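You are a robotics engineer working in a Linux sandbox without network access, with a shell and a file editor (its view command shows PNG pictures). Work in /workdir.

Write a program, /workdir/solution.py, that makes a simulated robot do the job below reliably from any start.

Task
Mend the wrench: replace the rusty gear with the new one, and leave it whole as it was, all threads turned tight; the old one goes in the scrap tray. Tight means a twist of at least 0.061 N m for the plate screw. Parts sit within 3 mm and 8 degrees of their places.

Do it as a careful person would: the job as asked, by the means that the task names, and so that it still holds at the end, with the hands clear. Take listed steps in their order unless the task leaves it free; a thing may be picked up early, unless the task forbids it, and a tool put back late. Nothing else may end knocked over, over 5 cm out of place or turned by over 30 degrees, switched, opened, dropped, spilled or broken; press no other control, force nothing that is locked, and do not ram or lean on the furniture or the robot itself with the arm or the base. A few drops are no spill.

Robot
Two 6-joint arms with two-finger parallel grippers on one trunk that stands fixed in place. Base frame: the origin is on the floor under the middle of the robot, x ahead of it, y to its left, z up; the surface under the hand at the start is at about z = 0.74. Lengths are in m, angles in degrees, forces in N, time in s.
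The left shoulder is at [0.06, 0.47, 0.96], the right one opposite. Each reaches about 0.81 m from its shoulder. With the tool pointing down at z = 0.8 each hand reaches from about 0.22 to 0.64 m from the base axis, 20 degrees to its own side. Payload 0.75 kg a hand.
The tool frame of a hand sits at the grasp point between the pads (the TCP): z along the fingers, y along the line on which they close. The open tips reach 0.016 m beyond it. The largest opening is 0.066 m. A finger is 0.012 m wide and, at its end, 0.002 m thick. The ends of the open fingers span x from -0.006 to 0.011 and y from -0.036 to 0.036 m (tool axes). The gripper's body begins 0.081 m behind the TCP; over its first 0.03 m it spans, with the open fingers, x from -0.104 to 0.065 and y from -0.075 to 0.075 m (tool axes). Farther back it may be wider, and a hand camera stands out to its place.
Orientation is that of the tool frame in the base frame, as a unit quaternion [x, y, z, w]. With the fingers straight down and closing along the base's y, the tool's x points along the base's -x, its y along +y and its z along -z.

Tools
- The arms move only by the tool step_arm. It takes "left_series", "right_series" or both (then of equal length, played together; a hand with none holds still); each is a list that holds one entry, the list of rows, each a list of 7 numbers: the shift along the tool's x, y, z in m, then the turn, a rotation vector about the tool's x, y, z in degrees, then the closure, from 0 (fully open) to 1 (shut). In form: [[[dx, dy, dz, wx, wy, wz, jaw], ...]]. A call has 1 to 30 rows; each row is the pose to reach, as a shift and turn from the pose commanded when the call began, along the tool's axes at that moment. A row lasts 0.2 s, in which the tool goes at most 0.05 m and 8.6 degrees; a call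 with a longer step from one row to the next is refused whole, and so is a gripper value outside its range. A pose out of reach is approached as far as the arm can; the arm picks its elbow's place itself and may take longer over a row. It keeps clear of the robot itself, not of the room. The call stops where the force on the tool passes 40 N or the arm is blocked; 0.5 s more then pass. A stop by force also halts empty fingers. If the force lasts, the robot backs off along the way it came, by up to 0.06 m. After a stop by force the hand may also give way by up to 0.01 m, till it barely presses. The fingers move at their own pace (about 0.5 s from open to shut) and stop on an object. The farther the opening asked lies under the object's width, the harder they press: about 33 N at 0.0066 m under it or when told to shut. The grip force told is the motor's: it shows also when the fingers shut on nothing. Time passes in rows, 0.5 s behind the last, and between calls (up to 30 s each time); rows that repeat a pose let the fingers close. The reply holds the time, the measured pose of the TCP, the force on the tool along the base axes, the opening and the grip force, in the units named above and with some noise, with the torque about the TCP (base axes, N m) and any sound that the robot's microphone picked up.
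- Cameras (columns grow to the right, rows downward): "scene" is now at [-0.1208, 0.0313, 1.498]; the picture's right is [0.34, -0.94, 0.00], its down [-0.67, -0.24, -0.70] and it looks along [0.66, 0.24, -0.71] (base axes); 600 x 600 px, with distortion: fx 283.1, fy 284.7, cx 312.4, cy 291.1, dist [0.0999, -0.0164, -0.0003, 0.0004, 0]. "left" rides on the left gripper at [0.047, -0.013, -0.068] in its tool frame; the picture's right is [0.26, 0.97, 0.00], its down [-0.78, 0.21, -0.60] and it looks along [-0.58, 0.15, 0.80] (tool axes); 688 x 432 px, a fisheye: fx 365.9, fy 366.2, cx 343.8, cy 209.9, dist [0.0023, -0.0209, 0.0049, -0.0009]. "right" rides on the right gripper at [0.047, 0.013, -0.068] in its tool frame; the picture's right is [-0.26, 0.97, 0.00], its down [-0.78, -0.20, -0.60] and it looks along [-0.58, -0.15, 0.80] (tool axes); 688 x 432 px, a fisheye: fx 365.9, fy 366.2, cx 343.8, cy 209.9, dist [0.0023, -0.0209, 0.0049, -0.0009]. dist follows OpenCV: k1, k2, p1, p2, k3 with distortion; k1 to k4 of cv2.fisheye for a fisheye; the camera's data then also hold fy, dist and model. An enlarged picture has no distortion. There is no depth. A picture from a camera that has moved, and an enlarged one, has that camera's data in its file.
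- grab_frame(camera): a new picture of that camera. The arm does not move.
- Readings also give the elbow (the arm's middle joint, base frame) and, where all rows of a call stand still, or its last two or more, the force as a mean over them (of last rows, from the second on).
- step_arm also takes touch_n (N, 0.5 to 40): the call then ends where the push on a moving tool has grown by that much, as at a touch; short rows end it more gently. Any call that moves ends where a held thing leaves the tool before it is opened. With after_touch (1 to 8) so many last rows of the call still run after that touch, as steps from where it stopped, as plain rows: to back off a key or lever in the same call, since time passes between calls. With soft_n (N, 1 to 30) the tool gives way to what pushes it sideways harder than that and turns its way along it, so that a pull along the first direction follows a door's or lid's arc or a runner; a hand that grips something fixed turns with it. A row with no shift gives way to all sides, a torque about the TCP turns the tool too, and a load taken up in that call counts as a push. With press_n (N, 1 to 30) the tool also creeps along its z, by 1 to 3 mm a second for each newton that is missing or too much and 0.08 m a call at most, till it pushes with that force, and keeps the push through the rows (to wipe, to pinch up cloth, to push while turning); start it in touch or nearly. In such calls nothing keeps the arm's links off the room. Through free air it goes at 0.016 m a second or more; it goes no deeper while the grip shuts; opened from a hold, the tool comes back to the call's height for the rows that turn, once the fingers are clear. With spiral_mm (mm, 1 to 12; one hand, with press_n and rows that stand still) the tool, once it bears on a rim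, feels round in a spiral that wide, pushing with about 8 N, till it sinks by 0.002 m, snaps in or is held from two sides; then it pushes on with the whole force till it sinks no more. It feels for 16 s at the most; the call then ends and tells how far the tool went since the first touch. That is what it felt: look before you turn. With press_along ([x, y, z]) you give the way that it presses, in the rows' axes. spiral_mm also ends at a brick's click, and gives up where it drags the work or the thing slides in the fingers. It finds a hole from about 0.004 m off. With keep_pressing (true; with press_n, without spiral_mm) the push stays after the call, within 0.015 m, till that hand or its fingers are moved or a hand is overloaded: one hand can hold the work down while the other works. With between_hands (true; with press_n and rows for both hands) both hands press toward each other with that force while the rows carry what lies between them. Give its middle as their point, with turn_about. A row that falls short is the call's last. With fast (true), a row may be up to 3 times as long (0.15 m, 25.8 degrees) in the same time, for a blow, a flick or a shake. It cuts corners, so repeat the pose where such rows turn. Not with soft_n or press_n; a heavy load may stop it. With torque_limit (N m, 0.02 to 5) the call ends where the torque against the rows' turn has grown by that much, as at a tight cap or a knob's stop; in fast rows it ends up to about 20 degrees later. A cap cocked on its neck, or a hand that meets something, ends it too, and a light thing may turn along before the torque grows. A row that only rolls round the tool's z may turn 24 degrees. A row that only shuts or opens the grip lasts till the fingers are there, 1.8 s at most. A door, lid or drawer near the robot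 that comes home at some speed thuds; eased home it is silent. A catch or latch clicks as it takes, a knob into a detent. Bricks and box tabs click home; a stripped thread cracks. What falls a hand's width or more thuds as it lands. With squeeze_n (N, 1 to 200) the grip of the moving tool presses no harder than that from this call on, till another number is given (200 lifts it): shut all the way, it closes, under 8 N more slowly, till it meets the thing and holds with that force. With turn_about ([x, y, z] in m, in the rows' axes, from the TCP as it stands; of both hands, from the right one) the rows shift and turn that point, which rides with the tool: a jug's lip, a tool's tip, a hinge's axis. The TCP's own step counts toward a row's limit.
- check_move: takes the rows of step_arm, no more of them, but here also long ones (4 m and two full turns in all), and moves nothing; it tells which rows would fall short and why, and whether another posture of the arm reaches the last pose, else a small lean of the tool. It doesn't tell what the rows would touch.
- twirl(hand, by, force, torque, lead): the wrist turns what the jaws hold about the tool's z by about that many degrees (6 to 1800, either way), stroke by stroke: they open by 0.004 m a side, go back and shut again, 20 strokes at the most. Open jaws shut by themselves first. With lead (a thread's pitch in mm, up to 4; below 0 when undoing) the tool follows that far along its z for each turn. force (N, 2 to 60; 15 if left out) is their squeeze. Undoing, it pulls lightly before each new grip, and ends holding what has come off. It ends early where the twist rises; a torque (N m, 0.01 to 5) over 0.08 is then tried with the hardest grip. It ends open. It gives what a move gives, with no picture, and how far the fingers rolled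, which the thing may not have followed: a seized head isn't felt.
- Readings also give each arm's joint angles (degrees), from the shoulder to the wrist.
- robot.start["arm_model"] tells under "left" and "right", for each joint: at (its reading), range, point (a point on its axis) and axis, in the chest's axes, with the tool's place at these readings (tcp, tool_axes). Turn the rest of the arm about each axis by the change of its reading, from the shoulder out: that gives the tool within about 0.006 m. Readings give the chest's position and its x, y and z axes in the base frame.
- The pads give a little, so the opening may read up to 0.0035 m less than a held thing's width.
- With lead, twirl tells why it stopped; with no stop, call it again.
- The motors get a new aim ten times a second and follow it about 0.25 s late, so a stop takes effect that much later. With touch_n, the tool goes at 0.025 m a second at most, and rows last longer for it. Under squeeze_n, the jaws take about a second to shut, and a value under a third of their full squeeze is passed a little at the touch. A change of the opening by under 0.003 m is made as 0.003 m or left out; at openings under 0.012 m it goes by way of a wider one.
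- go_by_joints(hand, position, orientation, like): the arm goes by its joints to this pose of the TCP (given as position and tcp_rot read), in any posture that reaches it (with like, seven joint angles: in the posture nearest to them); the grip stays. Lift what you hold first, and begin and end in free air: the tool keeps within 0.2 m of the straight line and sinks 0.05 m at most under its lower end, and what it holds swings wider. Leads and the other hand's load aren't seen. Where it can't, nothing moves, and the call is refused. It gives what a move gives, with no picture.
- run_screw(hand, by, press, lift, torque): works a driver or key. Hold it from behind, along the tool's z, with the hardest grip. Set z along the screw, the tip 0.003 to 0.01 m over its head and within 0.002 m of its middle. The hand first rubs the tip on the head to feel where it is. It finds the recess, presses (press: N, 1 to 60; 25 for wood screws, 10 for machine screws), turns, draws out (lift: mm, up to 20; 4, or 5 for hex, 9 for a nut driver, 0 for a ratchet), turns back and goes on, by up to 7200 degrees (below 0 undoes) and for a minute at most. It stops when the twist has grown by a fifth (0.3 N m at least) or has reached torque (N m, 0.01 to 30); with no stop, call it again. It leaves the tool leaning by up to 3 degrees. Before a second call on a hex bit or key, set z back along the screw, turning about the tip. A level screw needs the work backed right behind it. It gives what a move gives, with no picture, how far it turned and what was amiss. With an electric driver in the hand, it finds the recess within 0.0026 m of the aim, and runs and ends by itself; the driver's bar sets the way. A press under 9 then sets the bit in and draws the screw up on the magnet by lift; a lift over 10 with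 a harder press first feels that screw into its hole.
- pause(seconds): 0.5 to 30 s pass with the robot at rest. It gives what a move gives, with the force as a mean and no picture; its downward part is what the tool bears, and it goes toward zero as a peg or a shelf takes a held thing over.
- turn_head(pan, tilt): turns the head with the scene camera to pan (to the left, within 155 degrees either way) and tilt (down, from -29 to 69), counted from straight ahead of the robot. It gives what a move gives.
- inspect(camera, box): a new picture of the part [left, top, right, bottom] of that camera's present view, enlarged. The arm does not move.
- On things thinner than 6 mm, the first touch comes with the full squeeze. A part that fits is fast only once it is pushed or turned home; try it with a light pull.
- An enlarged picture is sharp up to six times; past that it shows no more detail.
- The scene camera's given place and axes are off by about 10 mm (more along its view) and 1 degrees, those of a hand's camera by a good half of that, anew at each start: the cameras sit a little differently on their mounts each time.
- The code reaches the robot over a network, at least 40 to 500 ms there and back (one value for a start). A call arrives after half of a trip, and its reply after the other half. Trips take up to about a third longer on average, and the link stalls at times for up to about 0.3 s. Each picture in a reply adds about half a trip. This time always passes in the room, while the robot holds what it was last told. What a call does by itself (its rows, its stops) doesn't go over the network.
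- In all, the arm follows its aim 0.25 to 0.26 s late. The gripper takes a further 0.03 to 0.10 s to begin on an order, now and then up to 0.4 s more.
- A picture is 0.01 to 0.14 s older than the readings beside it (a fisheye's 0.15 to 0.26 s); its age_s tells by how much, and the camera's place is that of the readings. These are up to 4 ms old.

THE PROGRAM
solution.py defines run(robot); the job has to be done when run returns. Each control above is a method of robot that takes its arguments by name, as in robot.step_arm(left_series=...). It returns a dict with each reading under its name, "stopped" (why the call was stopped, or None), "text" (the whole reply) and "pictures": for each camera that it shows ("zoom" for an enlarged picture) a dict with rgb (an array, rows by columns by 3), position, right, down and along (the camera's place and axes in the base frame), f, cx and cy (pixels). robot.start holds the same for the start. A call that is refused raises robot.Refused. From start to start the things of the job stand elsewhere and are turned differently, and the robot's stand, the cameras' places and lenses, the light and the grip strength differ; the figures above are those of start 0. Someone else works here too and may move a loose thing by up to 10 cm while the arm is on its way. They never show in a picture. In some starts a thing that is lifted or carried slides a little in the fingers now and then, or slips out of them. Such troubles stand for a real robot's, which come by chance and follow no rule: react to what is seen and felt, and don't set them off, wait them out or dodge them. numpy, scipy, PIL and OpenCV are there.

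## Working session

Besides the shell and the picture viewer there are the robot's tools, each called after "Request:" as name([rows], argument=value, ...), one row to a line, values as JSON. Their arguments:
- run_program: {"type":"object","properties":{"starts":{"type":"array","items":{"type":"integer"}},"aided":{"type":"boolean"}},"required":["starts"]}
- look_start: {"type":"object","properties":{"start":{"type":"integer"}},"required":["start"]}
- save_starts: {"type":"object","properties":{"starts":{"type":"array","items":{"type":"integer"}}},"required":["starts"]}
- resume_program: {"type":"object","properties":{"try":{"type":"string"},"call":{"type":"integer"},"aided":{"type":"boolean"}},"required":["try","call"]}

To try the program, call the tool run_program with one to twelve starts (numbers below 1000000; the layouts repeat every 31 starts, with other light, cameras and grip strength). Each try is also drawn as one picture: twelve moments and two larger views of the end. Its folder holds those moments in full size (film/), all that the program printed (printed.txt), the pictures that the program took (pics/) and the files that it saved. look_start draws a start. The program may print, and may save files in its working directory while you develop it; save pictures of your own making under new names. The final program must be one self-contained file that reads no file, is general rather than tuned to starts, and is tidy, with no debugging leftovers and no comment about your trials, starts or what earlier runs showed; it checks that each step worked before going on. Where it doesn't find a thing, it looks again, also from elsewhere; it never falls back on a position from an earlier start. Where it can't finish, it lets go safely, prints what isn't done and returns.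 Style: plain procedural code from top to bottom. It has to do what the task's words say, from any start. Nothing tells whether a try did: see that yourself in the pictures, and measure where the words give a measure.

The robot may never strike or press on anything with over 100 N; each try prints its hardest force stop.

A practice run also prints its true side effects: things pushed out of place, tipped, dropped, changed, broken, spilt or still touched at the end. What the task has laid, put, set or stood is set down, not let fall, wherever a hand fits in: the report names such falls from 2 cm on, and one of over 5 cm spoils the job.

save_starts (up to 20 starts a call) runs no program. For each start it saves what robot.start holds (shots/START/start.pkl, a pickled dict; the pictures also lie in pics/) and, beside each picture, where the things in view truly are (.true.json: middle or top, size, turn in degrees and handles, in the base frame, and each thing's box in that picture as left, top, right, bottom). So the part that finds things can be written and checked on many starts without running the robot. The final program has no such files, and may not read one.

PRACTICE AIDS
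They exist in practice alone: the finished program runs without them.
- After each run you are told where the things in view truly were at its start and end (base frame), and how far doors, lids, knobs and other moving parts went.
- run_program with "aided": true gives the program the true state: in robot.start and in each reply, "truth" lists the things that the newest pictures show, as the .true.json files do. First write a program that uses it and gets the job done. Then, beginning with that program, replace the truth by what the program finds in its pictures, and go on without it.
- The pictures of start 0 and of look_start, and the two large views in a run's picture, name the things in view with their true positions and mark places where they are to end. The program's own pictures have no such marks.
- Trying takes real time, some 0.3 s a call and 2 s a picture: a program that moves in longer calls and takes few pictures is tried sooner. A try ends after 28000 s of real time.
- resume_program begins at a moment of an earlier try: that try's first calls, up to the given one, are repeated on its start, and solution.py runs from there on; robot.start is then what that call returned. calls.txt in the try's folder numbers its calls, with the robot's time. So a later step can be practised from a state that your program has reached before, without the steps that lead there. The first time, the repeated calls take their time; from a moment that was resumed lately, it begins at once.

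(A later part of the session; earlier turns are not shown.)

```bash
cd /workdir; cat src/d_kin* src/e_things* src/f_arm*
```

```text
# ---------------------------------------------------------------- arm kinematics

JOINTS = [0, 1, 3, 4, 5, 6]


def arm_of(start, hand):
    model = start["arm_model"][hand]
    chest = frame(start["chest position"], squared_up(np.array(start["chest axes"]).T))
    return {"at": np.array(model["at"])[JOINTS] * DEG,
            "range": np.array(model["range"])[JOINTS] * DEG,
            "point": carry(chest, np.array(model["point"])[JOINTS]),
            "axis": unit(np.array(model["axis"])[JOINTS]) @ chest[:3, :3].T,
            "tool": chest @ frame(model["tcp"], squared_up(np.array(model["tool_axes"]).T))}


def forward(arm, angles):
    """The tool's pose at these joint angles, and its Jacobian."""
    pose, axes, points = np.eye(4), [], []
    spins = turn(arm["axis"] * (angles - arm["at"])[:, None])
    for axis, point, spin in zip(arm["axis"], arm["point"], spins):
        axes.append(pose[:3, :3] @ axis)
        points.append(carry(pose, point))
        pose = pose @ frame(point - spin @ point, spin)
    pose = pose @ arm["tool"]
    return pose, np.hstack([np.cross(axes, pose[:3, 3] - np.array(points)), axes]).T


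def angles_for(arm, goal, angles):
    """The joint angles nearest to the given ones that put the tool at, or near, the goal."""
    for _ in range(50):
        pose, jacobian = forward(arm, angles)
        error = gap(goal, pose)
        if np.abs(error).max() < 1e-6:
            break
        change = np.linalg.solve(jacobian.T @ jacobian + 1e-7 * np.eye(6), jacobian.T @ error)
        angles = np.clip(angles + change * min(1, 0.25 / np.abs(change).max()), *arm["range"].T)
    return angles


def overreach(arm, goal):
    """How far the wrist lies beyond easy reach, with the tool at the goal."""
    shoulder, elbow, wrist = arm["point"][[1, 2, 4]]
    reach = 0.978 * (np.linalg.norm(elbow - shoulder) + np.linalg.norm(wrist - elbow))
    return np.linalg.norm(carry(goal @ inverse(arm["tool"]), wrist) - shoulder) - reach


# ---------------------------------------------------------------- the things of the job
# The board's frame has its origin on the mat under the gear's axis; the wrench's handle lies along -y.

MAT_EDGE = oblong(-123, 193, -428.5, 288) * MM
STEM = np.array([0, -29.25, 0]) * MM
BODY_TOP, PLATE_TOP = 28 * MM, 32 * MM


def block(x0, x1, y0, y1, height):
    return prism(oblong(x0, x1, y0, y1) * MM, 0, height * MM, WOOD, WOOD, WOOD, fillet=0.9 * MM)


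def finger(side):
    tip = np.array([[-1.46, -0.06, 16], [8.57, -0.06, 16], [8.57, 1.64, 16], [-1.46, 1.64, 16]])
    root = tip + 40 * np.array([[-0.354, 0.099, -1], [0.115, 0.099, -1], [0.197, 0.446, -1], [-0.354, 0.446, -1]])
    heel = np.array([[-32, 0, -62], [22, 0, -62], [22, 45, -62], [-32, 45, -62], [18, 26, -30]])
    tip, root, heel = (c * [MM, side * MM, MM] for c in (tip, root, heel))
    normal = unit(np.cross(np.roll(tip, -1, 0) - tip, root - tip))
    normal *= np.sign(np.sum(normal * (tip - tip.mean(0)), 1))[:, None]
    edges = [edge(tip[i], tip[(i + 1) % 4], UP, normal[i], DARK, pitch=0.5 * MM) for i in range(4)]
    edges += [edge(tip[i], root[i], normal[i - 1], normal[i], DARK, pitch=MM) for i in range(4)]
    return [piece(edges, np.vstack([tip, root])), piece([], np.vstack([root, heel]))]


def gear(outline, facet):
    angle = np.arange(96) * np.pi / 48
    zigzag = np.tile([21.77, 20.4], 48)[:, None] * np.stack([np.cos(angle), np.sin(angle)], 1)
    facets = [line_on_top(carry(yawed(yaw), [[out, -6, 0], [out, 6, 0]])[:, :2] * MM, z * MM, facet, 0.75 * MM, False)
              for yaw in (0, 90, 180, 270) for out, z in ((8.15, 55), (9.5, 53.6))]
    return [prism(oblong(-9.5, 9.5, -9.5, 9.5) * MM, 34 * MM, (54.8 if outline else 53.4) * MM, outline, outline, fillet=1.5 * MM),
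            prism(disc(13.15 * MM, 24), 21.7 * MM, 34 * MM), prism(disc(20 * MM, 24), 0, 21.2 * MM),
            line_on_top(zigzag * MM, 21.7 * MM, facet), *facets]


BOARD = [line_on_top(MAT_EDGE, 0, MAT, pitch=8 * MM),
         block(32.65, 43.6, -8, 16, 11), block(-43.6, -32.65, -8, 16, 11), block(-10, 10, 32.7, 42.7, 11),
         block(14.8, 25.5, -247.4, -223.4, 11), block(-25.5, -14.8, -247.4, -223.4, 11),
         block(-10, 10, -282, -272, 11), block(83, 107, -270, -205, 9),
         block(-110, -50, 107, 113, 8), block(-110, -50, 167, 173, 8)]
BODY = [prism(pear(32, 23, 45.1) * MM, 0, BODY_TOP, top=ANY, crease=ANY),
        prism(oblong(-14, 14, -270, -68) * MM, 0, 25 * MM),
        line_on_top(np.array([[-12.95, -24], [-12.95, -35.9], [12.95, -35.9], [12.95, -24]]) * MM, BODY_TOP, DARK, closed=False)]
PAWL = [prism(oblong(-2.35, 2.35, -3.6, 3.6) * MM, BODY_TOP, 41.2 * MM, top=ANY, side=ANY, crease=ANY, pitch=0.6 * MM),
        line_on_top(oblong(-1.55, 1.55, -2.8, 2.8) * MM, 42 * MM, ANY, pitch=0.6 * MM)]
PLATE = [prism(pear(30, 21, 45.1) * MM, 0, 4 * MM, top=ANY, foot=ANY), prism(disc(17.5 * MM, 24), 4 * MM, 12 * MM)]
LEVER = [prism(disc(7 * MM), 0.3 * MM, 13 * MM, RED, RED, fillet=0.5 * MM, pitch=MM),
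         prism(np.array([[-2.4, -24.9], [2.4, -24.9], [3.95, -5], [-3.95, -5]]) * MM, 0.3 * MM, 13 * MM, RED, RED,
               fillet=0.5 * MM, pitch=MM)]
SCREW = [prism(disc(4.25 * MM), 0, 4.5 * MM, top=ANY, side=ANY, foot=ANY, crease=ANY, pitch=0.5 * MM)]
TRAY = [prism(np.vstack([disc(10 * MM, 16)[4 * i:4 * i + 4] + corner for i, corner in
                         enumerate(oblong(40, -40, 47.5, -47.5) * MM)]), 0, 28 * MM, top=RED, foot=RED, fillet=MM, pitch=3 * MM)]
FINGERS = {side: finger(side) for side in (-1, 1)}
SHAPES = {"board": BOARD, "body": BODY, "pawl": PAWL, "plate": PLATE, "lever": LEVER, "tray": TRAY,
          "near screw": SCREW, "far screw": SCREW, "rusty gear": gear(RUST, NONE), "new gear": gear(NONE, ANY)}

# What each part of the whole wrench sits on, and where.
SEATS = {"pawl": ("body", STEM), "plate": ("body", UP * BODY_TOP), "lever": ("pawl", UP * PLATE_TOP),
         "rusty gear": ("body", UP * 6 * MM), "new gear": ("body", UP * 6 * MM),
         "near screw": ("plate", np.array([-12, -50, 4]) * MM), "far screw": ("plate", np.array([12, -50, 4]) * MM)}
SCREWS = ("near screw", "far screw")


# ---------------------------------------------------------------- the robot and its errors
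# cell.errors holds the left arm's joint offsets and sag, its camera's mount and the board's pose.

cell = SimpleNamespace()
OFFSET, SAG, MOUNT, PLACE = (slice(i, i + 6) for i in (0, 6, 12, 18))
ERROR_SIZES = np.r_[np.array([2, 2, 2, 2.5, 2, 2.5, 0.01, 1, 1, 1, 1, 0.01]) * DEG,
                    np.full(3, 6 * MM), np.full(3, 0.7 * DEG), np.full(3, 15 * MM), np.array([0.1, 0.1, 1.5]) * DEG]
LAG_RISING = np.array([0.37, 0.2, 0.85, 0.5, -0.1, 0.45]) * DEG
LAG_FALLING = np.array([-0.37, -1.6, -0.35, 0.0, -0.85, -0.45]) * DEG
WRIST_LAG = np.array([[-0.5, -1.0, -0.3], [1.0, 0.1, 0.3]]) * DEG
LAG_PER_NEWTON = np.array([0, 0.1, 0.075, 0, 0, 0]) * DEG
JOINT_EASE = np.array([0.15, 20, 0.4, 20, 20, 20]) * DEG
WIDEST, CLEAR = 66 * MM, 75 * MM
TIPS = UP * 16 * MM
DOWN = frame(axes=np.diag([-1.0, 1.0, -1.0]))


class Unfinished(Exception):
    """A step that did not work."""


def order(control, **arguments):
    cell.reading = getattr(cell.robot, control)(**arguments)
    return cell.reading


def read_pose(hand="left"):
    return frame(cell.reading[hand + "_position"], Rotation.from_quat(cell.reading[hand + "_tcp_rot"]).as_matrix())


def read_angles(hand="left"):
    """The joint readings, their rounding mended with the reading of the tool's pose."""
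    angles = np.array(cell.reading[hand + "_joint angles"])[JOINTS] * DEG
    pose, jacobian = forward(cell.arms[hand], angles)
    weighted = jacobian.T * np.repeat([100, 1], 3)
    return angles + np.linalg.solve(weighted @ jacobian + np.eye(6), weighted @ gap(read_pose(hand), pose))


def opening():
    return cell.reading["left_width"]


def board_pose():
    return nudged(cell.board, cell.errors[PLACE]) @ frame(-cell.trim)


def mount_pose():
    return nudged(cell.mount, cell.errors[MOUNT])


def weight_levers(angles):
    pose, jacobian = forward(cell.arms["left"], angles)
    return jacobian[2] + np.cross(jacobian[3:].T, pose[:3, :3] @ [-0.01, 0, -0.12])[:, 2]


def true_angles(angles):
    return angles + cell.errors[OFFSET] + cell.errors[SAG] * weight_levers(angles)


def tool_pose(angles=None):
    """Where the left tool truly is, in the board's frame."""
    angles = read_angles() if angles is None else angles
    return inverse(board_pose()) @ forward(cell.arms["left"], true_angles(angles))[0]


def angles_at(goal, near):
    """The joint readings that put the left tool at this pose in the board's frame."""
    angles = angles_for(cell.arms["left"], board_pose() @ goal, near)
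    return 2 * angles - true_angles(angles)


def moved_over(lever):
    """Turns a step of a rigid body at one point into its step at the point that lies lever from there."""
    matrix = np.eye(6)
    matrix[:3, 3:] = np.cross(lever, np.eye(3))
    return matrix


def camera_model(angles):
    """The hand camera's pose in the board's frame (in the tool's, without angles) and its slopes by the errors."""
    slopes = np.zeros((6, len(ERROR_SIZES)))
    if angles is None:
        slopes[:, MOUNT] = np.eye(6)
        return mount_pose(), slopes
    tool, jacobian = forward(cell.arms["left"], true_angles(angles))
    camera, board = tool @ mount_pose(), board_pose()
    slopes[:, OFFSET] = moved_over(camera[:3, 3] - tool[:3, 3]) @ jacobian
    slopes[:, SAG] = slopes[:, OFFSET] * weight_levers(angles)
    slopes[:, MOUNT] = np.kron(np.eye(2), tool[:3, :3])
    slopes[:, PLACE] = -moved_over(camera[:3, 3] - board[:3, 3])
    return inverse(board) @ camera, np.kron(np.eye(2), board[:3, :3].T) @ slopes


def calibrate(angles, camera):
    """Add a sighting of the hand camera's pose, and fit the errors to all sightings so far."""
    weight = np.linalg.inv(camera["doubt"] + (spread(0.05, 0.02) if angles is None else spread(0.15, 0.05)))
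    cell.sightings.append((angles, camera["pose"], weight))
    for round_ in range(4):
        normal = np.diag(ERROR_SIZES ** -2.0)
        pull = -normal @ cell.errors
        for angles, pose, weight in cell.sightings:
            expected, slopes = camera_model(angles)
            miss = gap(pose, expected)
            trust = 1 / (1 + miss @ weight @ miss / 25) if round_ else 1
            normal += trust * slopes.T @ weight @ slopes
            pull += trust * slopes.T @ weight @ miss
        cell.error_doubt = np.linalg.inv(normal)
        cell.errors = cell.errors + cell.error_doubt @ pull


# ---------------------------------------------------------------- where things are
# cell.places gives for each thing what it is on (None for the table) and its pose there.

def place_of(name):
    if name in (None, "hand"):
        return tool_pose() if name else frame()
    on, pose = cell.places[name]
    return place_of(on) @ pose


def bottom_of(name):
    """The hand, or the lowest thing of the pile that this one is part of."""
    return bottom_of(cell.places[name][0]) if name != "hand" and cell.places[name][0] else name


def attach(name, on):
    cell.places[name] = (on, inverse(place_of(on)) @ place_of(name))


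def seat_of(name):
    return place_of(SEATS[name][0]) @ frame(SEATS[name][1])


def held():
    return next((name for name, (on, _) in cell.places.items() if on == "hand"), None)


def corners_of(name):
    return np.vstack([part["corners"] for part in solids(SHAPES[name])])


def working_point():
    """The foot of what the fingers hold, or else their tips, in the tool's frame."""
    return cell.places[held()][1][:3, 3] if held() else TIPS


# ---------------------------------------------------------------- moving

def upright(place, yaw):
    return frame(place) @ yawed(yaw) @ DOWN


def raised(pose, height):
    return frame(UP * height) @ pose


def leaned(goal, axis=None):
    """The goal, leaned about the fingertips as far as the arm's reach demands: outward, or about the axis."""
    arm, tips = cell.arms["left"], frame(carry(goal, TIPS))
    outward = np.cross(tips[:3, 3] - carry(inverse(board_pose()), arm["point"][1]), UP)
    axis = unit(outward if axis is None else axis * np.sign(axis @ outward))
    for angle in np.arange(0, 40, 0.25) * DEG:
        pose = tips @ frame(axes=turn(axis * angle)) @ inverse(tips) @ goal
        if overreach(arm, board_pose() @ pose) < 0:
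            break
    return pose


def send(hand, poses, width=None, hold=0):
    """Command these poses of the base frame in turn; returns why the arm stopped, or None."""
    if width is not None:
        cell.jaw[hand] = 1 - width / WIDEST
    path, last = [], cell.command[hand]
    for pose in poses + poses[-1:] * hold:
        step = gap(pose, last)
        count = int(max(np.linalg.norm(step[:3]) / 0.045, np.linalg.norm(step[3:]) / (8.3 * DEG))) + 1
        path += [nudged(last, step * (i + 1) / count) for i in range(count)]
        last = pose
    for first in range(0, len(path), 20):
        steps = [inverse(cell.command[hand]) @ pose for pose in path[first:first + 20]]
        rows = [[*map(float, np.r_[step[:3, 3], turn_vector(step) / DEG, cell.jaw[hand]])] for step in steps]
        if order("step_arm", **{hand + "_series": [rows]})["stopped"]:
            cell.command[hand] = read_pose(hand)
            break
        cell.command[hand] = path[first:first + 20][-1]
    return cell.reading["stopped"]


def set_jaws(width):
    send("left", [cell.command["left"]], width)


def roll(degrees, width, **options):
    """Set the jaws, then roll the left wrist; a positive roll tightens a screw."""
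    cell.jaw["left"] = 1 - width / WIDEST
    turns = np.r_[np.linspace(0, degrees, int(abs(degrees) / 23.9) + 2), degrees]
    stopped = order("step_arm", left_series=[[[0, 0, 0, 0, 0, float(t), cell.jaw["left"]] for t in turns]], **options)["stopped"]
    cell.command["left"] = read_pose() if stopped else cell.command["left"] @ yawed(degrees)
    return stopped


def roll_for(goal):
    """The wrist's roll at this pose of the tool in the board's frame."""
    arm, goal = cell.arms["left"], board_pose() @ goal
    out = goal[:3, 3] - arm["point"][0]
    return np.angle(-(goal[0, 0] + 1j * goal[1, 0]) / (out[0] + 1j * out[1])) - cell.errors[OFFSET][5]


def glide(goal, width=None):
    """Move the left tool straight to a pose in the board's frame, allowing for the joints' friction."""
    angles = read_angles()
    lag = angles_for(cell.arms["left"], cell.command["left"], angles) - angles
    start = tool_pose(angles)
    step = gap(goal, start)
    yaw = turn_vector(goal @ inverse(start))[2]
    yaw += 2 * np.pi * np.round((roll_for(goal) - angles[5] - yaw) / (2 * np.pi))
    step[3:] = turn_vector(yawed(-yaw / DEG) @ goal @ inverse(start))
    count = int(max(np.linalg.norm(step[:3]) / 0.025, abs(yaw) / (7.5 * DEG), np.linalg.norm(step[3:]) / (5 * DEG))) + 1
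    poses = []
    for part in np.r_[np.arange(1, count), count - 0.25, count] / count:
        pose = nudged(nudged(start, step * part), np.r_[0, 0, 0, 0, 0, yaw * part])
        before, angles = angles, angles_at(pose, angles)
        share = np.clip(np.abs(angles - before) / (0.3 * DEG), 0, 1)
        lag += share * np.where(angles > before, np.maximum(LAG_RISING - lag, 0), np.minimum(LAG_FALLING - lag, 0))
        poses.append(forward(cell.arms["left"], angles + lag)[0])
    return send("left", poses, width, hold=1)


def travel(goal, width=None):
    """Go to the goal, passing over all that stands on the board."""
    load = [carry(inverse(tool_pose()) @ place_of(n), corners_of(n)) for n in cell.places if bottom_of(n) == "hand"]
    start = tool_pose()
    lacking = [CLEAR - carry(pose, np.vstack([TIPS, *load]))[:, 2].min() for pose in (start, goal)]
    if lacking[0] > 4 * MM:
        glide(leaned(raised(start, lacking[0])))
    if lacking[1] > 4 * MM:
        glide(leaned(raised(goal, lacking[1])), width)
    glide(leaned(goal), width)


def miss(goal):
    """The step from the tool to the goal, taken at the working point."""
    return gap(goal @ frame(working_point()), tool_pose() @ frame(working_point()))


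def steer(goal, rise, force=0.0):
    """One small step: the tool rises (or sinks) by so much, presses down harder by force, and makes for the goal's axis.

    The wrist does most of the sideways work and the shoulder the height, since the big joints stick.
    """
    arm, angles = cell.arms["left"], read_angles()
    lag = angles_for(arm, cell.command["left"], angles) - angles
    step = miss(goal)
    step[2] = rise
    tool, jacobian = forward(arm, true_angles(angles))
    jacobian = np.kron(np.eye(2), board_pose()[:3, :3].T) @ moved_over(tool[:3, :3] @ working_point()) @ jacobian
    weighted = jacobian.T @ np.linalg.inv(spread(0.1, 0.5))
    change = np.linalg.solve(weighted @ jacobian + np.diag(JOINT_EASE ** -2.0), weighted @ step)
    cell.wrist_lag = np.clip(0.7 * cell.wrist_lag + 0.3 * lag[3:], *WRIST_LAG)
    lag[3:] = cell.wrist_lag
    if rise:
        lag[1] = min(lag[1], -1.5 * DEG) if rise > 0 else max(lag[1], -0.25 * DEG)
    send("left", [forward(arm, angles + change + lag + force * LAG_PER_NEWTON)[0]], hold=2)


def push():
    """The upward force that the left hand reads, the joints' friction included."""
    return cell.reading.get("left_mean force", cell.reading["left_contact_force"])[2]


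def lower(goal, force=5.5, pace=3 * MM):
    """Sink along the goal's axis; returns whether the tool got there before it met something."""
    for _ in range(40):
        left = -miss(goal)[2]
        if left < 0.5 * MM:
            return True
        steer(goal, -np.clip(left / 2, min(left, pace), 4 * pace))
        if push() > force:
            break
    return False


def lift(goal, pace=8 * MM):
    """Rise along the goal's axis; returns whether the tool got there without pulling hard."""
    for _ in range(20):
        if miss(goal)[2] < 0:
            return True
        steer(goal, min(pace, miss(goal)[2] + 2 * MM))
        if push() < -35:
            break
    return False
```

```bash
cd /workdir; cat src/g_eye* src/h_job*; cat dev/devkit.py dev/mk.py dev/lib.py dev/x11.py
```

```text
# ---------------------------------------------------------------- looking

def enlarged(name, picture, camera, point, radius):
    """An enlarged picture of what lies within the radius round a point."""
    seen = carry(inverse(camera), point)
    size = np.array(picture["rgb"].shape[1::-1])
    half = np.clip(picture["f"] * radius / np.linalg.norm(seen), size[0] / 12, size[1] / 2 - 1)
    middle = np.clip(project(picture, seen), half, size - half)
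    return cell.robot.inspect(camera=name, box=[int(v) for v in (*(middle - half), *(middle + half))])["pictures"]["zoom"]


def from_above(picture, camera, points):
    """The colours that the picture shows at a grid of points."""
    pixels = project(picture, carry(inverse(camera), points)).astype(np.float32)
    return cv2.remap(cv2.GaussianBlur(picture["rgb"], (0, 0), 0.8), pixels, None, cv2.INTER_LINEAR).astype(float) + 3


def grid(x0, x1, y0, y1, z, pitch):
    return np.stack(np.broadcast_arrays(np.arange(x0, x1, pitch)[:, None], np.arange(y0, y1, pitch), z), -1)


def is_mat(colours):
    red, green, blue = np.moveaxis(colours, -1, 0)
    return (blue > 1.3 * red) & (green > 1.1 * red) & (blue > 40)


def is_red(colours):
    red, green, blue = np.moveaxis(colours, -1, 0)
    return (red > 2.2 * green) & (green < 1.35 * blue) & (red > 60)


def blobs(mask, least=1):
    """The mask's connected parts, largest first."""
    count, labels, stats, _ = cv2.connectedComponentsWithStats(mask.astype(np.uint8))
    return [labels == i for i in sorted(range(1, count), key=lambda i: -stats[i, 4]) if stats[i, 4] >= least]


def thing(shape, on, pose, doubt=None):
    return {"shape": shape, "on": on, "pose": pose, "doubt": spread(0, 0) if doubt is None else doubt}


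def flat(shift_mm, turn_deg):
    """The doubt of a thing that can only slide and turn on a level top."""
    return spread([shift_mm, shift_mm, 0], [0, 0, turn_deg])


def known_things(doubts):
    """The board, the wrench, what is held, and the loose things that have a doubt."""
    names = [n for n in cell.places if bottom_of(n) in ("board", "body", "hand", *doubts)]
    return {n: thing(SHAPES[n], *cell.places[n], doubts.get(n)) for n in names}


def finger_things(on, outlined):
    return {f"finger {side}": thing([part if outlined else {**part, **piece()} for part in shape],
                                    on, frame([0, side * opening() / 2, 0])) for side, shape in FINGERS.items()}


def find_board():
    """Find the board in the scene camera; returns its rough pose in the base frame, or None."""
    picture = cell.robot.grab_frame(camera="scene")["pictures"]["scene"]
    camera = told_camera(picture)
    points = grid(0.1, 0.9, -0.7, 0.7, 0.75, 3 * MM)
    for mat in blobs(is_mat(from_above(picture, camera, points)), 8000)[:2]:
        middle, sides, angle = cv2.minAreaRect(points[mat][:, :2].astype(np.float32))
        yaw = (angle + 90 * (sides[0] > sides[1]) + 90) % 180 - 90
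        close = enlarged("scene", picture, camera, [*middle, 0.75], 0.4)
        for half_turn in (0, 180):
            board = frame([*middle, 0.75]) @ yawed(yaw + half_turn) @ frame([*-MAT_EDGE.mean(0), 0])
            things = {"camera": thing([], None, inverse(board) @ camera, spread(12, 0.8)), **known_things({})}
            result = fit([close], things)
            if result["board"]["share"] > 0.6:
                cell.scene_camera = result["camera"]["pose"]
                return camera @ inverse(cell.scene_camera)
    return None


def look_at_fingers():
    picture = cell.robot.grab_frame(camera="left")["pictures"]["left"]
    camera, slopes = camera_model(None)
    fingers = finger_things(None, True)
    doubt = slopes @ cell.error_doubt @ slopes.T + spread(1, 0.3)
    result = fit([picture], {"camera": thing([], None, camera, doubt), **fingers})
    seen = min(result[name]["share"] for name in fingers) > 0.6
    if seen:
        calibrate(None, result["camera"])
    return seen


def take_pictures(point=None, radius=0.05):
    """The hand camera's view, also enlarged round a point."""
    cell.pictures = [cell.robot.grab_frame(camera="left")["pictures"]["left"]]
    if point is not None:
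        cell.pictures.append(enlarged("left", cell.pictures[0], camera_model(read_angles())[0], point, radius))


def read_pictures(doubts):
    """Fit the known things to the hand camera's last pictures; doubts tells how far off their places may be."""
    camera, slopes = camera_model(read_angles())
    return fit(cell.pictures, {"camera": thing([], None, camera, slopes @ cell.error_doubt @ slopes.T + spread(0.5, 0.15)),
                               "hand": thing([], "camera", inverse(mount_pose())),
                               **finger_things("hand", False), **known_things(doubts)})


def look(point=None, radius=0.05, doubts=None):
    """Look, and correct the arm's errors and the things' places. Returns the names of the things recognised."""
    doubts = {"body": flat(0.7, 0.25), **(doubts or {})}
    cell.trim = np.zeros(3)
    take_pictures(point, radius)
    result = read_pictures(doubts)
    seen = [name for name in cell.places if name in result and result[name]["share"] > 0.55]
    if "board" in seen and result["board"]["shown"] > 100:
        calibrate(read_angles(), result["camera"])
    if point is not None:
        cell.trim = carry(result["camera"]["pose"] @ inverse(camera_model(read_angles())[0]), point) - point
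    for name in set(doubts) & {"body", *seen}:
        cell.places[name] = (cell.places[name][0], result[name]["pose"])
    return seen


# ---------------------------------------------------------------- the job

def wake(robot):
    cell.robot, cell.reading = robot, robot.start
    cell.arms = {hand: arm_of(robot.start, hand) for hand in ("left", "right")}
    cell.command = {hand: read_pose(hand) for hand in cell.arms}
    cell.jaw = {hand: 0.0 for hand in cell.arms}
    cell.mount = inverse(read_pose()) @ told_camera(robot.start["pictures"]["left"])
    cell.errors, cell.error_doubt, cell.sightings = 0 * ERROR_SIZES, np.diag(ERROR_SIZES ** 2), []
    cell.wrist_lag, cell.trim = WRIST_LAG.mean(0), np.zeros(3)
    cell.places = {"board": (None, frame()), "body": (None, frame())}
    cell.places.update({name: (on, frame(place)) for name, (on, place) in SEATS.items() if name != "new gear"})


def survey():
    for hand, side in (("right", -1), ("left", 1)):
        send(hand, [upright([0.27, 0.42 * side, 1.0], 0)])
    order("turn_head", pan=0, tilt=52)
    board = find_board()
    if board is None:
        raise Unfinished("the work board was not found")
    cell.board = frame(board[:3, 3], turn(UP * turn_vector(board)[2]))
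    glide(upright([0, 0.09, 0.16], -90), 50 * MM)
    look_at_fingers()
    set_jaws(WIDEST)
    look()
    for place, yaw in (([-0.02, 0.09, 0.14], -170), ([0, 0.01, 0.11], -90), ([-0.02, 0, 0.11], 0), ([0, -0.03, 0.095], 90)):
        glide(leaned(upright(place, yaw)))
        look([0, -0.015, 0.02], 0.07)


# ================================================================ development only
import pickle, builtins, time, os
np.set_printoptions(precision=2, suppress=True, linewidth=220)
_f = open('log.txt', 'w')
U6 = np.repeat([MM, DEG], 3)
DEV = SimpleNamespace(calls=0, n=0, verbose=True, truth=None, keep=True, last=-1, rec=[])
def log(*a): builtins.print('[%d]' % DEV.calls, *a, file=_f, flush=True)
def p6(T, ref=None): return (gap(T, frame() if ref is None else ref) / U6).round(2)
def t6(T):
    P = T @ DOWN; yaw = np.arctan2(P[1, 0], P[0, 0]) / DEG
    return np.r_[p6(P @ yawed(-yaw))[:5], round(yaw, 1)]
def _dots(im, uv, col, r=.8):
    for u in uv:
        if np.all(np.abs(u) < 5000): cv2.circle(im, (int(u[0]*16), int(u[1]*16)), int(r*16), col, -1, cv2.LINE_AA, 4)
def fitted(things, res):
    T = {n: {**t, 'pose': res[n]['pose']} for n, t in things.items()}
    return poses_after(T, {n: np.zeros((6, 1)) for n in T}, np.zeros(1))[0]
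def overlay(pic, things, res):
    im = (255*(pic['rgb']/255.)**.7).astype(np.uint8)
    poses = fitted(things, res)
    bl = [(t['shape'], poses[n]) for n, t in things.items()]
    for n, t in things.items():
        s = samples_in_view(pic, poses['camera'], t['shape'], poses[n], bl)
        if s:
            o, st = edge_candidates(pic['rgb'].astype(np.float32), s['pixels'], s['normals'], s['look'], 5)
            ok = (st*np.exp(-.5*o**2)).max(1) > .2
            _dots(im, s['pixels'][ok], (0, 255, 0)); _dots(im, s['pixels'][~ok], (255, 0, 255))
    return im
_fit = fit
def fit(pictures, things):
    t0 = time.process_time(); result = _fit(pictures, things); t0 = time.process_time() - t0
    if not DEV.verbose: return result
    cam, prior = result['camera']['pose'], things['camera']['pose']
    at = frame([0, 0, .12])
    log('fit %.1fs' % t0, 'cam', p6(cam @ at, prior @ at), ' '.join('%s %d%%/%d' % (n, 100*r['share'], r['shown']) for n, r in result.items() if r['shown']))
    for n, t in things.items():
        if t['doubt'].any() and n != 'camera' and result[n]['shown']:
            P = result[n]['pose']
            log('    ', n, 'on', t['on'], p6(DOWN @ P if t['on'] == 'hand' else P), 'sd', np.sqrt(np.diag(result[n]['doubt'])) / U6)
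    if DEV.keep:
        DEV.n = DEV.n + 1 if DEV.last == DEV.calls else 0; DEV.last = DEV.calls
        if DEV.n == 0: pickle.dump(pictures, open('pic_%04d.pkl' % DEV.calls, 'wb'))
        pickle.dump(dict(result=result, things={n: {k: v for k, v in t.items() if k != 'shape'} for n, t in things.items()}), open('fit_%04d_%d.pkl' % (DEV.calls, DEV.n), 'wb'))
    return result
def _logged(f):
    def g(*a, **k):
        r = f(*a, **k); state(f.__name__ + (' miss %s' % (miss(a[0])[:3] / MM).round(1) if f.__name__ in ('steer', 'glide') else '')); return r
    return g
steer, glide, roll, set_jaws = map(_logged, (steer, glide, roll, set_jaws))
class Spy:
    def __init__(self, robot): self.r = robot; self.start = robot.start; self.Refused = robot.Refused
    def __getattr__(self, name):
        def f(**kw):
            r = getattr(self.r, name)(**kw); DEV.calls += 1
            if r.get('truth'): DEV.truth = r['truth']
            extra = [l for l in r['text'].split('\n') if l and not l.startswith(('t:', 'left_', 'right_', 'chest', 'head pan', 'stops so far', 'stopped in', 'left joints allow', 'right joints allow'))]
            if 'left_position' in r and (r['stopped'] or extra): log(name, 'STOP' if r['stopped'] else '', r['stopped'], extra)
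            return r
        return f
def state(tag=''):
    r = cell.reading; q = read_angles()
    DEV.rec.append((DEV.calls, tag.split()[0] if tag else '', q, angles_for(cell.arms['left'], cell.command['left'], q) - q, r.get('left_mean force', r['left_contact_force']), r['left_wrist_torque'], r['stopped'], held()))
    if len(DEV.rec) % 10 == 0: pickle.dump(DEV.rec, open('rec.pkl', 'wb'))
    log(tag, 't', r['t'], 'tool', t6(tool_pose()), 'lag', (angles_for(cell.arms['left'], cell.command['left'], q) - q) / DEG, 'F', r.get('left_mean force', r['left_contact_force']), 'T', r['left_wrist_torque'], 'w', r['left_width'], r['left_finger_force'])
def checkpoint(name):
    d = {k: v for k, v in vars(cell).items() if k not in ('robot', 'reading', 'pictures')}
    d['reading'] = {k: v for k, v in cell.reading.items() if k != 'pictures'}
    pickle.dump((DEV.calls, d), open('cp_%s.pkl' % name, 'wb')); log('CHECKPOINT', name)
def restore(robot):
    robot = Spy(robot); blob = BLOBS[min(BLOBS, key=lambda t: abs(t - robot.start['t']))]
    import base64, zlib
    DEV.calls, d = pickle.loads(zlib.decompress(base64.b64decode(blob))); vars(cell).update(d); cell.robot = robot
def truth(names=None, cam='scene'):
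    r = cell.robot.grab_frame(camera=cam); T = r.get('truth')
    if isinstance(T, dict): T = T.get('things', T)
    for t in T or []:
        if 'centre' in t and (names is None or any(n in t['name'] for n in names)): log('   truth', t['name'], t['centre'], t['yaw'], t['tilt'], t['foot_top_z'])
def snap(point=None, radius=.03):
    p = cell.robot.grab_frame(camera='left')['pictures']['left']
    if point is not None: enlarged('left', p, camera_model(read_angles())[0], point, radius)
import sys,glob,base64,zlib,pickle
# usage: mk.py experiment.py [checkpoint.pkl ...]
src=''.join(open(f).read() for f in sorted(glob.glob('/workdir/src/*.py')))
src+=open('/workdir/dev/devkit.py').read()
B={}
for f in sys.argv[2:]:
    b=open(f,'rb').read(); n,d=pickle.loads(b); print(f,'resume at call',n,'t',d['reading']['t'])
    B[d['reading']['t']]=base64.b64encode(zlib.compress(b)).decode()
src+='BLOBS = %r\n'%B
src+=open(sys.argv[1]).read()
open('/workdir/solution.py','w').write(src); compile(src,'s','exec')
import sys,pickle,json,time,glob
for f in sorted(glob.glob('/workdir/src/*.py')): exec(compile(open(f).read(),f,'exec'))
import os; os.chdir('/tmp'); exec(open('/workdir/dev/devkit.py').read()); os.chdir('/workdir')
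sys.path.insert(0,'/workdir/dev')
from geo import save,tile,dots,loadpic
np.set_printoptions(precision=2, suppress=True, linewidth=200)
def log(*a): print(*a)
DEV.keep=False
def oldfit(run,n): return pickle.load(open(glob.glob(f'/workdir/runs/{run}*/fit_{n:04d}.pkl')[0],'rb'))
def rect(pic,cam,pose,z,x0,x1,y0,y1,res=.1,step=5):
    P=grid(x0*MM,x1*MM,y0*MM,y1*MM,z*MM,res*MM)
    uv=project(pic,carry(inverse(cam)@pose,P)).astype(np.float32)
    im=cv2.remap((255*(pic['rgb']/255.)**.6).astype(np.uint8),uv,None,cv2.INTER_CUBIC)
    for x in range(int(np.ceil(x0/step))*step,int(x1),step):
        for y in range(int(np.ceil(y0/step))*step,int(y1),step):
            dots(im,[np.array([(y-y0)/res,(x-x0)/res])],(255,255,0) if x==0 or y%25==0 else (0,255,0),1)
    return im

def rundir(run): return glob.glob(f'/workdir/runs/{run}' if '_' in run else f'/workdir/runs/{run}_*')[0]
def loadfit(run,n,k=0):
    d=pickle.load(open(f'{rundir(run)}/fit_{n:04d}_{k}.pkl','rb')); d['pictures']=pickle.load(open(f'{rundir(run)}/pic_{n:04d}.pkl','rb'))
    for name,t in d['things'].items():
        if name.startswith('finger'):
            t['shape']=[p if t['on'] is None else {**p,**piece()} for p in FINGERS[int(name.split()[1])]]
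        else: t['shape']=SHAPES.get(name,[])
    return d
def loadcp(run,name):
    n,d=pickle.load(open(f'{rundir(run)}/cp_{name}.pkl','rb')); vars(cell).update(d)
def sheet(ims,cols=3,size=520,labels=None):
    ims=[cv2.resize(im,(size,int(size*im.shape[0]/im.shape[1])),interpolation=cv2.INTER_AREA) for im in ims]
    h=max(im.shape[0] for im in ims); W=np.zeros((h*((len(ims)+cols-1)//cols),cols*size,3),np.uint8)
    for i,im in enumerate(ims):
        if labels: cv2.putText(im,str(labels[i]),(3,14),0,.5,(255,255,0),1,cv2.LINE_AA)
        W[i//cols*h:i//cols*h+im.shape[0],i%cols*size:(i%cols+1)*size]=im
    cv2.imwrite('/workdir/pics/m.png',W[...,::-1])
def true_xy(T,name):
    g=lambda nm:[t for t in T if t['name']==nm and 'centre' in t][0]
    return np.array(g(name)['centre'][:2])-[g('wrench body')['centre'][0],.088]
def get_truth():
    T=cell.robot.grab_frame(camera='scene')['truth']
    return T.get('things',T) if isinstance(T,dict) else T
def gripdoubt(name):
    M=moved_over(cell.places[name][1][:3,3]-TIPS); return M@spread([1,.2,1],[.4,2,1])@M.T
def run(robot):
    wake(Spy(robot)); survey(); log('errors',cell.errors[:12]/DEG)
    T=get_truth(); T0=robot.start['truth']; T=list(T)+list(T0.get('things',T0) if isinstance(T0,dict) else T0)
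    G=true_xy(T,'gear'); Tr=true_xy(T,'scrap tray'); log('gear',G/MM,'tray',Tr/MM); truth()
    # lever
    grip=lambda: place_of('lever')@upright([0,0,.0185],90)@frame([-.002,0,0])
    look(STEM+UP*.04,.045,{'lever':flat(.7,3),'plate':flat(.3,.3),'rusty gear':flat(.3,3)})
    glide(leaned(raised(grip(),.025)),.024)
    lower(grip()); set_jaws(0); attach('lever','hand')
    g=tool_pose(); lift(raised(g,.02))
    look(STEM+UP*.05,.045,{'lever':gripdoubt('lever'),'pawl':flat(.5,1)})
    spot=max([np.array(p) for p in ([0,.1],[-.08,0],[-.08,-.06],[.02,.12])],key=lambda p:min(np.linalg.norm(p-G),.1))
    P=frame([*spot,0])@yawed(-90); at=lambda:P@inverse(cell.places['lever'][1])
    travel(raised(at(),.02)); look(P[:3,3]+UP*.02,.045,{'lever':gripdoubt('lever')})
    lower(raised(at(),-.002)); cell.places['lever']=(None,P); set_jaws(.03); lift(raised(tool_pose(),.02))
    travel(upright([*spot,.09],0),.066); look(P[:3,3],.05,{'lever':flat(2,4)})
    # gear and tray
    for yaw in (0,-130,100):
        travel(upright([*G,.1],yaw)@frame([.015,0,0])); look(np.r_[G,.03],.05)
    travel(upright([*Tr,.13],0)); look(np.r_[Tr,.01],.1); truth()
    checkpoint('lever')
    name='far screw'
    def views(yaws):
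        for yaw in yaws:
            travel(upright([0,-.05,.088],yaw),.066); look(np.array([0,-.045,.035]),.035,{n:spread([.2,.2,1.5],0) for n in SCREWS})
    views((-90,0,90))
    s=place_of(name)[:3,3]
    yaw=160-roll_for(upright(s,0))/DEG
    at=lambda z: leaned(upright([s[0],s[1],z*MM],yaw)@frame([-.0015,0,0]))
    glide(at(72),width=.016); lower(at(49.7))
    def centre(z=49.7):
        for i in range(4):
            m=miss(at(z))
            if np.hypot(*m[:2])<.8*MM and abs(m[2])<.7*MM: break
            steer(at(z),m[2] if abs(m[2])>.7*MM else 0)
    def rollto(a): roll(read_angles()[5]/DEG-a,.016)
    # undo from the other end of the range
    yaw-=320; rollto(-160); centre(); set_jaws(0)
    for lim in (.03,.05,.07,.09,.12,.16):
        log('UNDO LIMIT',lim); st=roll(-40,0,torque_limit=lim); truth(['screw'],'left')
        if not st: break
    rollto(-160); centre(); roll(-320,0); truth(['screw'],'left')
    yaw+=320
    for i in range(3):
        rollto(160); centre(); set_jaws(0); log('LIMIT .04'); st=roll(320,0,torque_limit=.04); truth(['screw'],'left')
        if st: break
    for lim in (.06,.08,.1,.13,.17):
        rollto(160); centre(); set_jaws(0); log('LIMIT',lim); st=roll(120,0,torque_limit=lim); truth(['screw'],'left')
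    rollto(160); centre(); set_jaws(0)
    try: order('step_arm',left_series=[[[0,0,0,0,0,t,1] for t in (0,64,128,192,192)]],fast=True); cell.command['left']=cell.command['left']@yawed(192); state('fast')
    except Exception as e: log(e)
    truth(['screw'],'left')
    yaw-=160; rollto(0); centre()
    for tq in (.07,.09,.12):
        order('twirl',hand='left',by=60,force=60,torque=tq); cell.command['left']=read_pose(); state('twirl'); truth(['screw'],'left')
    set_jaws(.02); lift(raised(tool_pose(),.03)); views((0,))
    lower(leaned(upright([0,-.05,.07],0))); truth()
    pickle.dump(DEV.rec, open('rec.pkl', 'wb'))
```

```bash
cd /workdir; cat dev/x9.py dev/x10.py dev/x12.py; cat dev/ov.py dev/t15.py; ls runs; ls runs/021_start0 | head -50; ls shots/0
```

```text
def stroke(by, back=True):
    rows=[]
    j=1-.015/.066
    if back:
        rows+=[[0,0,0,0,0,float(t),j] for t in np.linspace(0,-by,15)]
        rows+=[[0,0,0,0,0,float(t),1.] for t in np.linspace(-by,0,15)]
    else:
        rows+=[[0,0,0,0,0,float(t),1.] for t in np.linspace(0,by,15)]
        cell.command['left']=cell.command['left']@yawed(by)
    cell.jaw['left']=1.
    order('step_arm',left_series=[rows]); state('stroke')
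def run(robot):
    restore(Spy(robot), BLOB)
    c=np.array([-.0005,.0005,0])
    lift(upright(c+[0,0,.09],90),8*MM)
    P=np.array([-.08,.148,0])
    travel(upright(P+[0,0,.05],90)); state()
    snap(P+[0,-.02,.03],.05)
    lower(upright(P+[0,0,.026],90),force=4); snap(P+[0,-.02,.01],.05)
    set_jaws(.046); state('open'); truth(['plate'],'left')
    cell.poses['plate']=frame(P+[0,0,.008])
    lift(upright(P+[0,0,.06],90),12*MM); r=look(P+[0,-.02,.01],.055,plate=spread([2,2,0],[0,0,2]))
    P=r['plate']['pose'][:3,3]*[1,1,0]; cell.poses['plate']=r['plate']['pose']
    lower(upright(P+[0,0,.029],90)); set_jaws(0,hold=2); state('shut')
    cell.poses['plate']=inverse(tool_pose())@cell.poses['plate']; cell.held=['plate']; log(p6(DOWN@cell.poses['plate']))
    lift(upright(P+[0,0,.05],90),12*MM); look(P+[0,-.02,.03],.055,plate=spread(1,[1,2,2]))
    travel(upright(c+[0,0,.095],90)); state()
    r=look(c+[0,-.02,.07],.055,plate=spread(1,[1,2,2]),body=spread([1,1,0],[0,0,.3]))
    checkpoint('over')
    off=(upright([0,0,0],90)@cell.poses['plate'])[:3,3]*[0,1,0]
    for z in (70,64,58,54,47):
        lower(upright(c-off+[0,0,z*MM],90),force=5); snap(c+[0,-.025,z*MM-.016],.045)
    set_jaws(.046); state('open'); truth(['plate'],'left')
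    cell.held=[]; cell.poses['plate']=frame(c+[0,0,.028])
    lift(upright(c+[0,0,.085],90),12*MM)
    glide(upright(c+SCREWS[0]+[0,0,.085],110),width=.03); snap([0,-.045,.035],.03)
    set_jaws(.016)
    checkpoint('on')
    lower(upright(c+SCREWS[0]+[0,0,.0495],110))
    stroke(320,False); truth(['screw'],'left')
    for i in range(13):
        stroke(320); truth(['screw'],'left')
    snap(SCREWS[0]+[0,0,.035])
    checkpoint('tight')
def port():
    cell.wrist_lag=WRIST_LAG.mean(0)
    cell.places = {"board": (None, frame()), "body": (None, frame([-.0005,.0003,0]))}
    cell.places.update({name: (on, frame(place)) for name, (on, place) in SEATS.items() if name != "new gear"})
    cell.places['lever']=(None,frame([0,.1,0])@yawed(-90))
def gripdoubt(name):
    M=moved_over(cell.places[name][1][:3,3]-TIPS); return M@spread([1,.2,1],[.4,2,1])@M.T
def views():
    for p,yaw in (([0,-.035,.085],-90),([0,0,.088],-90),([0,-.045,.085],0),([0,-.065,.08],90)):
        glide(upright(p,yaw),width=.066); look([0,-.04,.03],.04)
def drop_in():
    set_jaws(.046); g=lambda h: raised(place_of('plate')@upright([0,0,.022],90)@frame([-.003,0,0]),h*MM)
    lift(g(12)); look([0,-.02,.03],.055,{'plate':flat(.5,.5)}); lower(g(0)); set_jaws(0); attach('plate','hand'); cell.point=cell.places['plate'][1][:3,3]
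    def at(h,off=(0,0,0)): return seat_of('plate')@frame([off[0]*MM,off[1]*MM,h*MM])@yawed(off[2])@inverse(cell.places['plate'][1])
    lift(at(11))
    for off in ((0,0,0),(-.7,0,0),(.7,0,.5),(0,.8,0),(0,-.8,0),(-.7,0,-1),(0,0,0)):
        lift(at(11)); log('TRIAL',off)
        look([0,-.025,.04],.05,{'plate':gripdoubt('plate'),'pawl':flat(.5,1)})
        lower(at(9,off)); lower(at(4,off)); truth(['screw'],'left')
        lower(at(-1,off),force=4.5); truth(['screw'],'left')
        for a in (2,-4,2): roll(a,0)
        truth(['screw'],'left')
        for d in ((0,1.5),(0,-1.5),(1.5,0),(-1.5,0),(0,0)): steer(at(0,(*d,0)),0)
        truth(['screw'],'left')
def torque():
    set_jaws(.046); lift(raised(tool_pose(),.03)); views()
    s=place_of('far screw')[:3,3]
    at=lambda z: upright([s[0],s[1],z*MM],110)@frame([-.0015,0,0])
    glide(at(75),width=.018); lower(at(52))
    def stroke(z,**o):
        if read_angles()[5]<2.5: roll((read_angles()[5]-roll_for(at(0)))/DEG,.016)
        for i in range(3):
            m=miss(at(z))
            if np.hypot(*m[:2])<.8*MM and abs(m[2])<MM: break
            steer(at(z),m[2] if abs(m[2])>MM else 0)
        return roll(320,0,**o)
    for i in range(11):
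        if stroke(max(52-.35*i,49.7),torque_limit=.05): break
    truth(['screw'],'left')
    for T in (.07,.09,.11,.14,.18,.25):
        log('LIMIT',T); stroke(49.7,torque_limit=T); truth(['screw'],'left')
    roll(-30,0,torque_limit=.07); truth(['screw'],'left')
    for k in range(2):
        roll((read_angles()[5]-roll_for(at(0)))/DEG,.016); set_jaws(0)
        try: order('step_arm',left_series=[[[0,0,0,0,0,t,1] for t in range(0,321,64)]],fast=True); cell.command['left']=cell.command['left']@yawed(320); state('fast')
        except Exception as e: log(e); roll(320,0)
        truth(['screw'],'left')
    set_jaws(.02); lift(raised(tool_pose(),.03)); views()
    checkpoint('tight')
    P=board_pose()@upright([0,0,.12],0)
    order('go_by_joints',hand='left',position=list(map(float,P[:3,3])),orientation=list(map(float,Rotation.from_matrix(P[:3,:3]).as_quat()))); cell.command['left']=P; state('gbj')
    set_jaws(.05)
    lift(upright([0,0,.14],0)); lower(upright([0,0,.1],0))
def run(robot):
    restore(robot); port(); drop_in(); torque()
def yaws(fresh=True):
    T=cell.robot.grab_frame(camera='left')['truth'] if fresh else DEV.truth
    T=T.get('things',T) if isinstance(T,dict) else T
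    return [t['yaw'] for t in T if t['name']=='plate screw']
def slow(deg,step,width,**o):
    cell.jaw['left']=1-width/WIDEST
    turns=np.linspace(0,deg,int(round(abs(deg)/step))+1)[1:]
    st=order('step_arm',left_series=[[[0,0,0,0,0,float(t),cell.jaw['left']] for t in turns]],**o)['stopped']
    cell.command['left']=read_pose() if st else cell.command['left']@yawed(deg)
    return st
def brief(tag,fresh=False): log(tag,'q6 %.1f'%(read_angles()[5]/DEG),'Tz',cell.reading['left_wrist_torque'][2],t6(tool_pose())[:3],cell.reading['left_width'],yaws(fresh))
def run(robot):
    restore(robot); name='near screw'
    travel(upright([0,-.05,.088],0),.066); look(np.array([0,-.045,.035]),.035)
    s=place_of(name)[:3,3]
    at=lambda z: leaned(upright([s[0],s[1],z*MM],60)@frame([-.0015,0,0]))
    glide(at(72),width=.016); lower(at(50),pace=2*MM)
    for i in range(4):
        if np.hypot(*miss(at(50))[:2])>.6*MM: steer(at(50),0)
    brief('start',True); log(cell.reading['text'])
    for d in (2,-2):
        for i in range(5): slow(d,1,.016); brief('open %d'%d)
    set_jaws(0)
    for i in range(16): slow(-2,1,0); brief('undo',i%4==3)
    for i in range(28): slow(2,1,0); brief('tighten',i%4==3)
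    for lim in (.02,.04,.05,.06,.07,.08,.09,.1,.12):
        for k in range(4):
            y=yaws()[0]
            if y>-62: break
            slow(-(-58-y),8,0)
        set_jaws(.016); roll(t6(tool_pose())[5]-80,.016); set_jaws(0); brief('before',True)
        st=slow(60,2,0,torque_limit=lim); brief('LIMIT %s %s'%(lim,bool(st)),True)
exec(open('/workdir/dev/lib.py').read())
# ov.py cols size run:call[:k[:pic]] ...   (r prefix = refit)
ims=[]; run=None
for a in sys.argv[3:]:
    if '_' in a: run=a; continue
    re=a.startswith('r'); p=[int(v) for v in a.lstrip('r').split(':')]+[0,-1][a.count(':'):]
    d=loadfit(run,p[0],p[1]); res=fit(d['pictures'],d['things']) if re else d['result']
    ims.append((run+' '+a,overlay(d['pictures'][p[2]],d['things'],res)))
sheet([i for _,i in ims],int(sys.argv[1]),int(sys.argv[2]),[l for l,_ in ims])
exec(open('/workdir/dev/lib.py').read())
ims=[];L=[]
for a in sys.argv[3:]:
    if '_' in a: run=a; continue
    P=pickle.load(open(f'{rundir(run)}/pic_{int(a):04d}.pkl','rb'))[-1]
    ims.append((255*(P['rgb']/255.)**.6).astype(np.uint8)); L.append(run+' '+a+' f%d'%P['f'])
sheet(ims,int(sys.argv[1]),int(sys.argv[2]),L)
003_start0
004_start0
005_start0
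005_start1
005_start3
006_start0
006_start1
006_start3
007_start0
008_start3
009_start3
010_start3
011_start3
012_start3
013_start3
014_start3
015_start3
016_start3
017_start3
018_start3
019_start3
020_start3
021_start0
021_start6
022_start0
calls.txt
cp_lever.pkl
film.png
fit_0005_0.pkl
fit_0007_0.pkl
fit_0009_0.pkl
fit_0012_0.pkl
fit_0015_0.pkl
fit_0018_0.pkl
fit_0021_0.pkl
fit_0025_0.pkl
fit_0037_0.pkl
fit_0042_0.pkl
fit_0053_0.pkl
fit_0056_0.pkl
fit_0059_0.pkl
fit_0063_0.pkl
fit_0066_0.pkl
fit_0070_0.pkl
fit_0073_0.pkl
fit_0077_0.pkl
fit_0185_0.pkl
log.txt
pic_0005.pkl
pic_0007.pkl
pic_0009.pkl
pic_0012.pkl
pic_0015.pkl
pic_0018.pkl
pic_0021.pkl
pic_0025.pkl
pic_0037.pkl
pic_0042.pkl
pic_0053.pkl
pic_0056.pkl
pic_0059.pkl
pic_0063.pkl
pic_0066.pkl
pic_0070.pkl
pic_0073.pkl
pic_0077.pkl
pic_0185.pkl
printed.txt
rec.pkl
solution.py
pics
start.pkl
```

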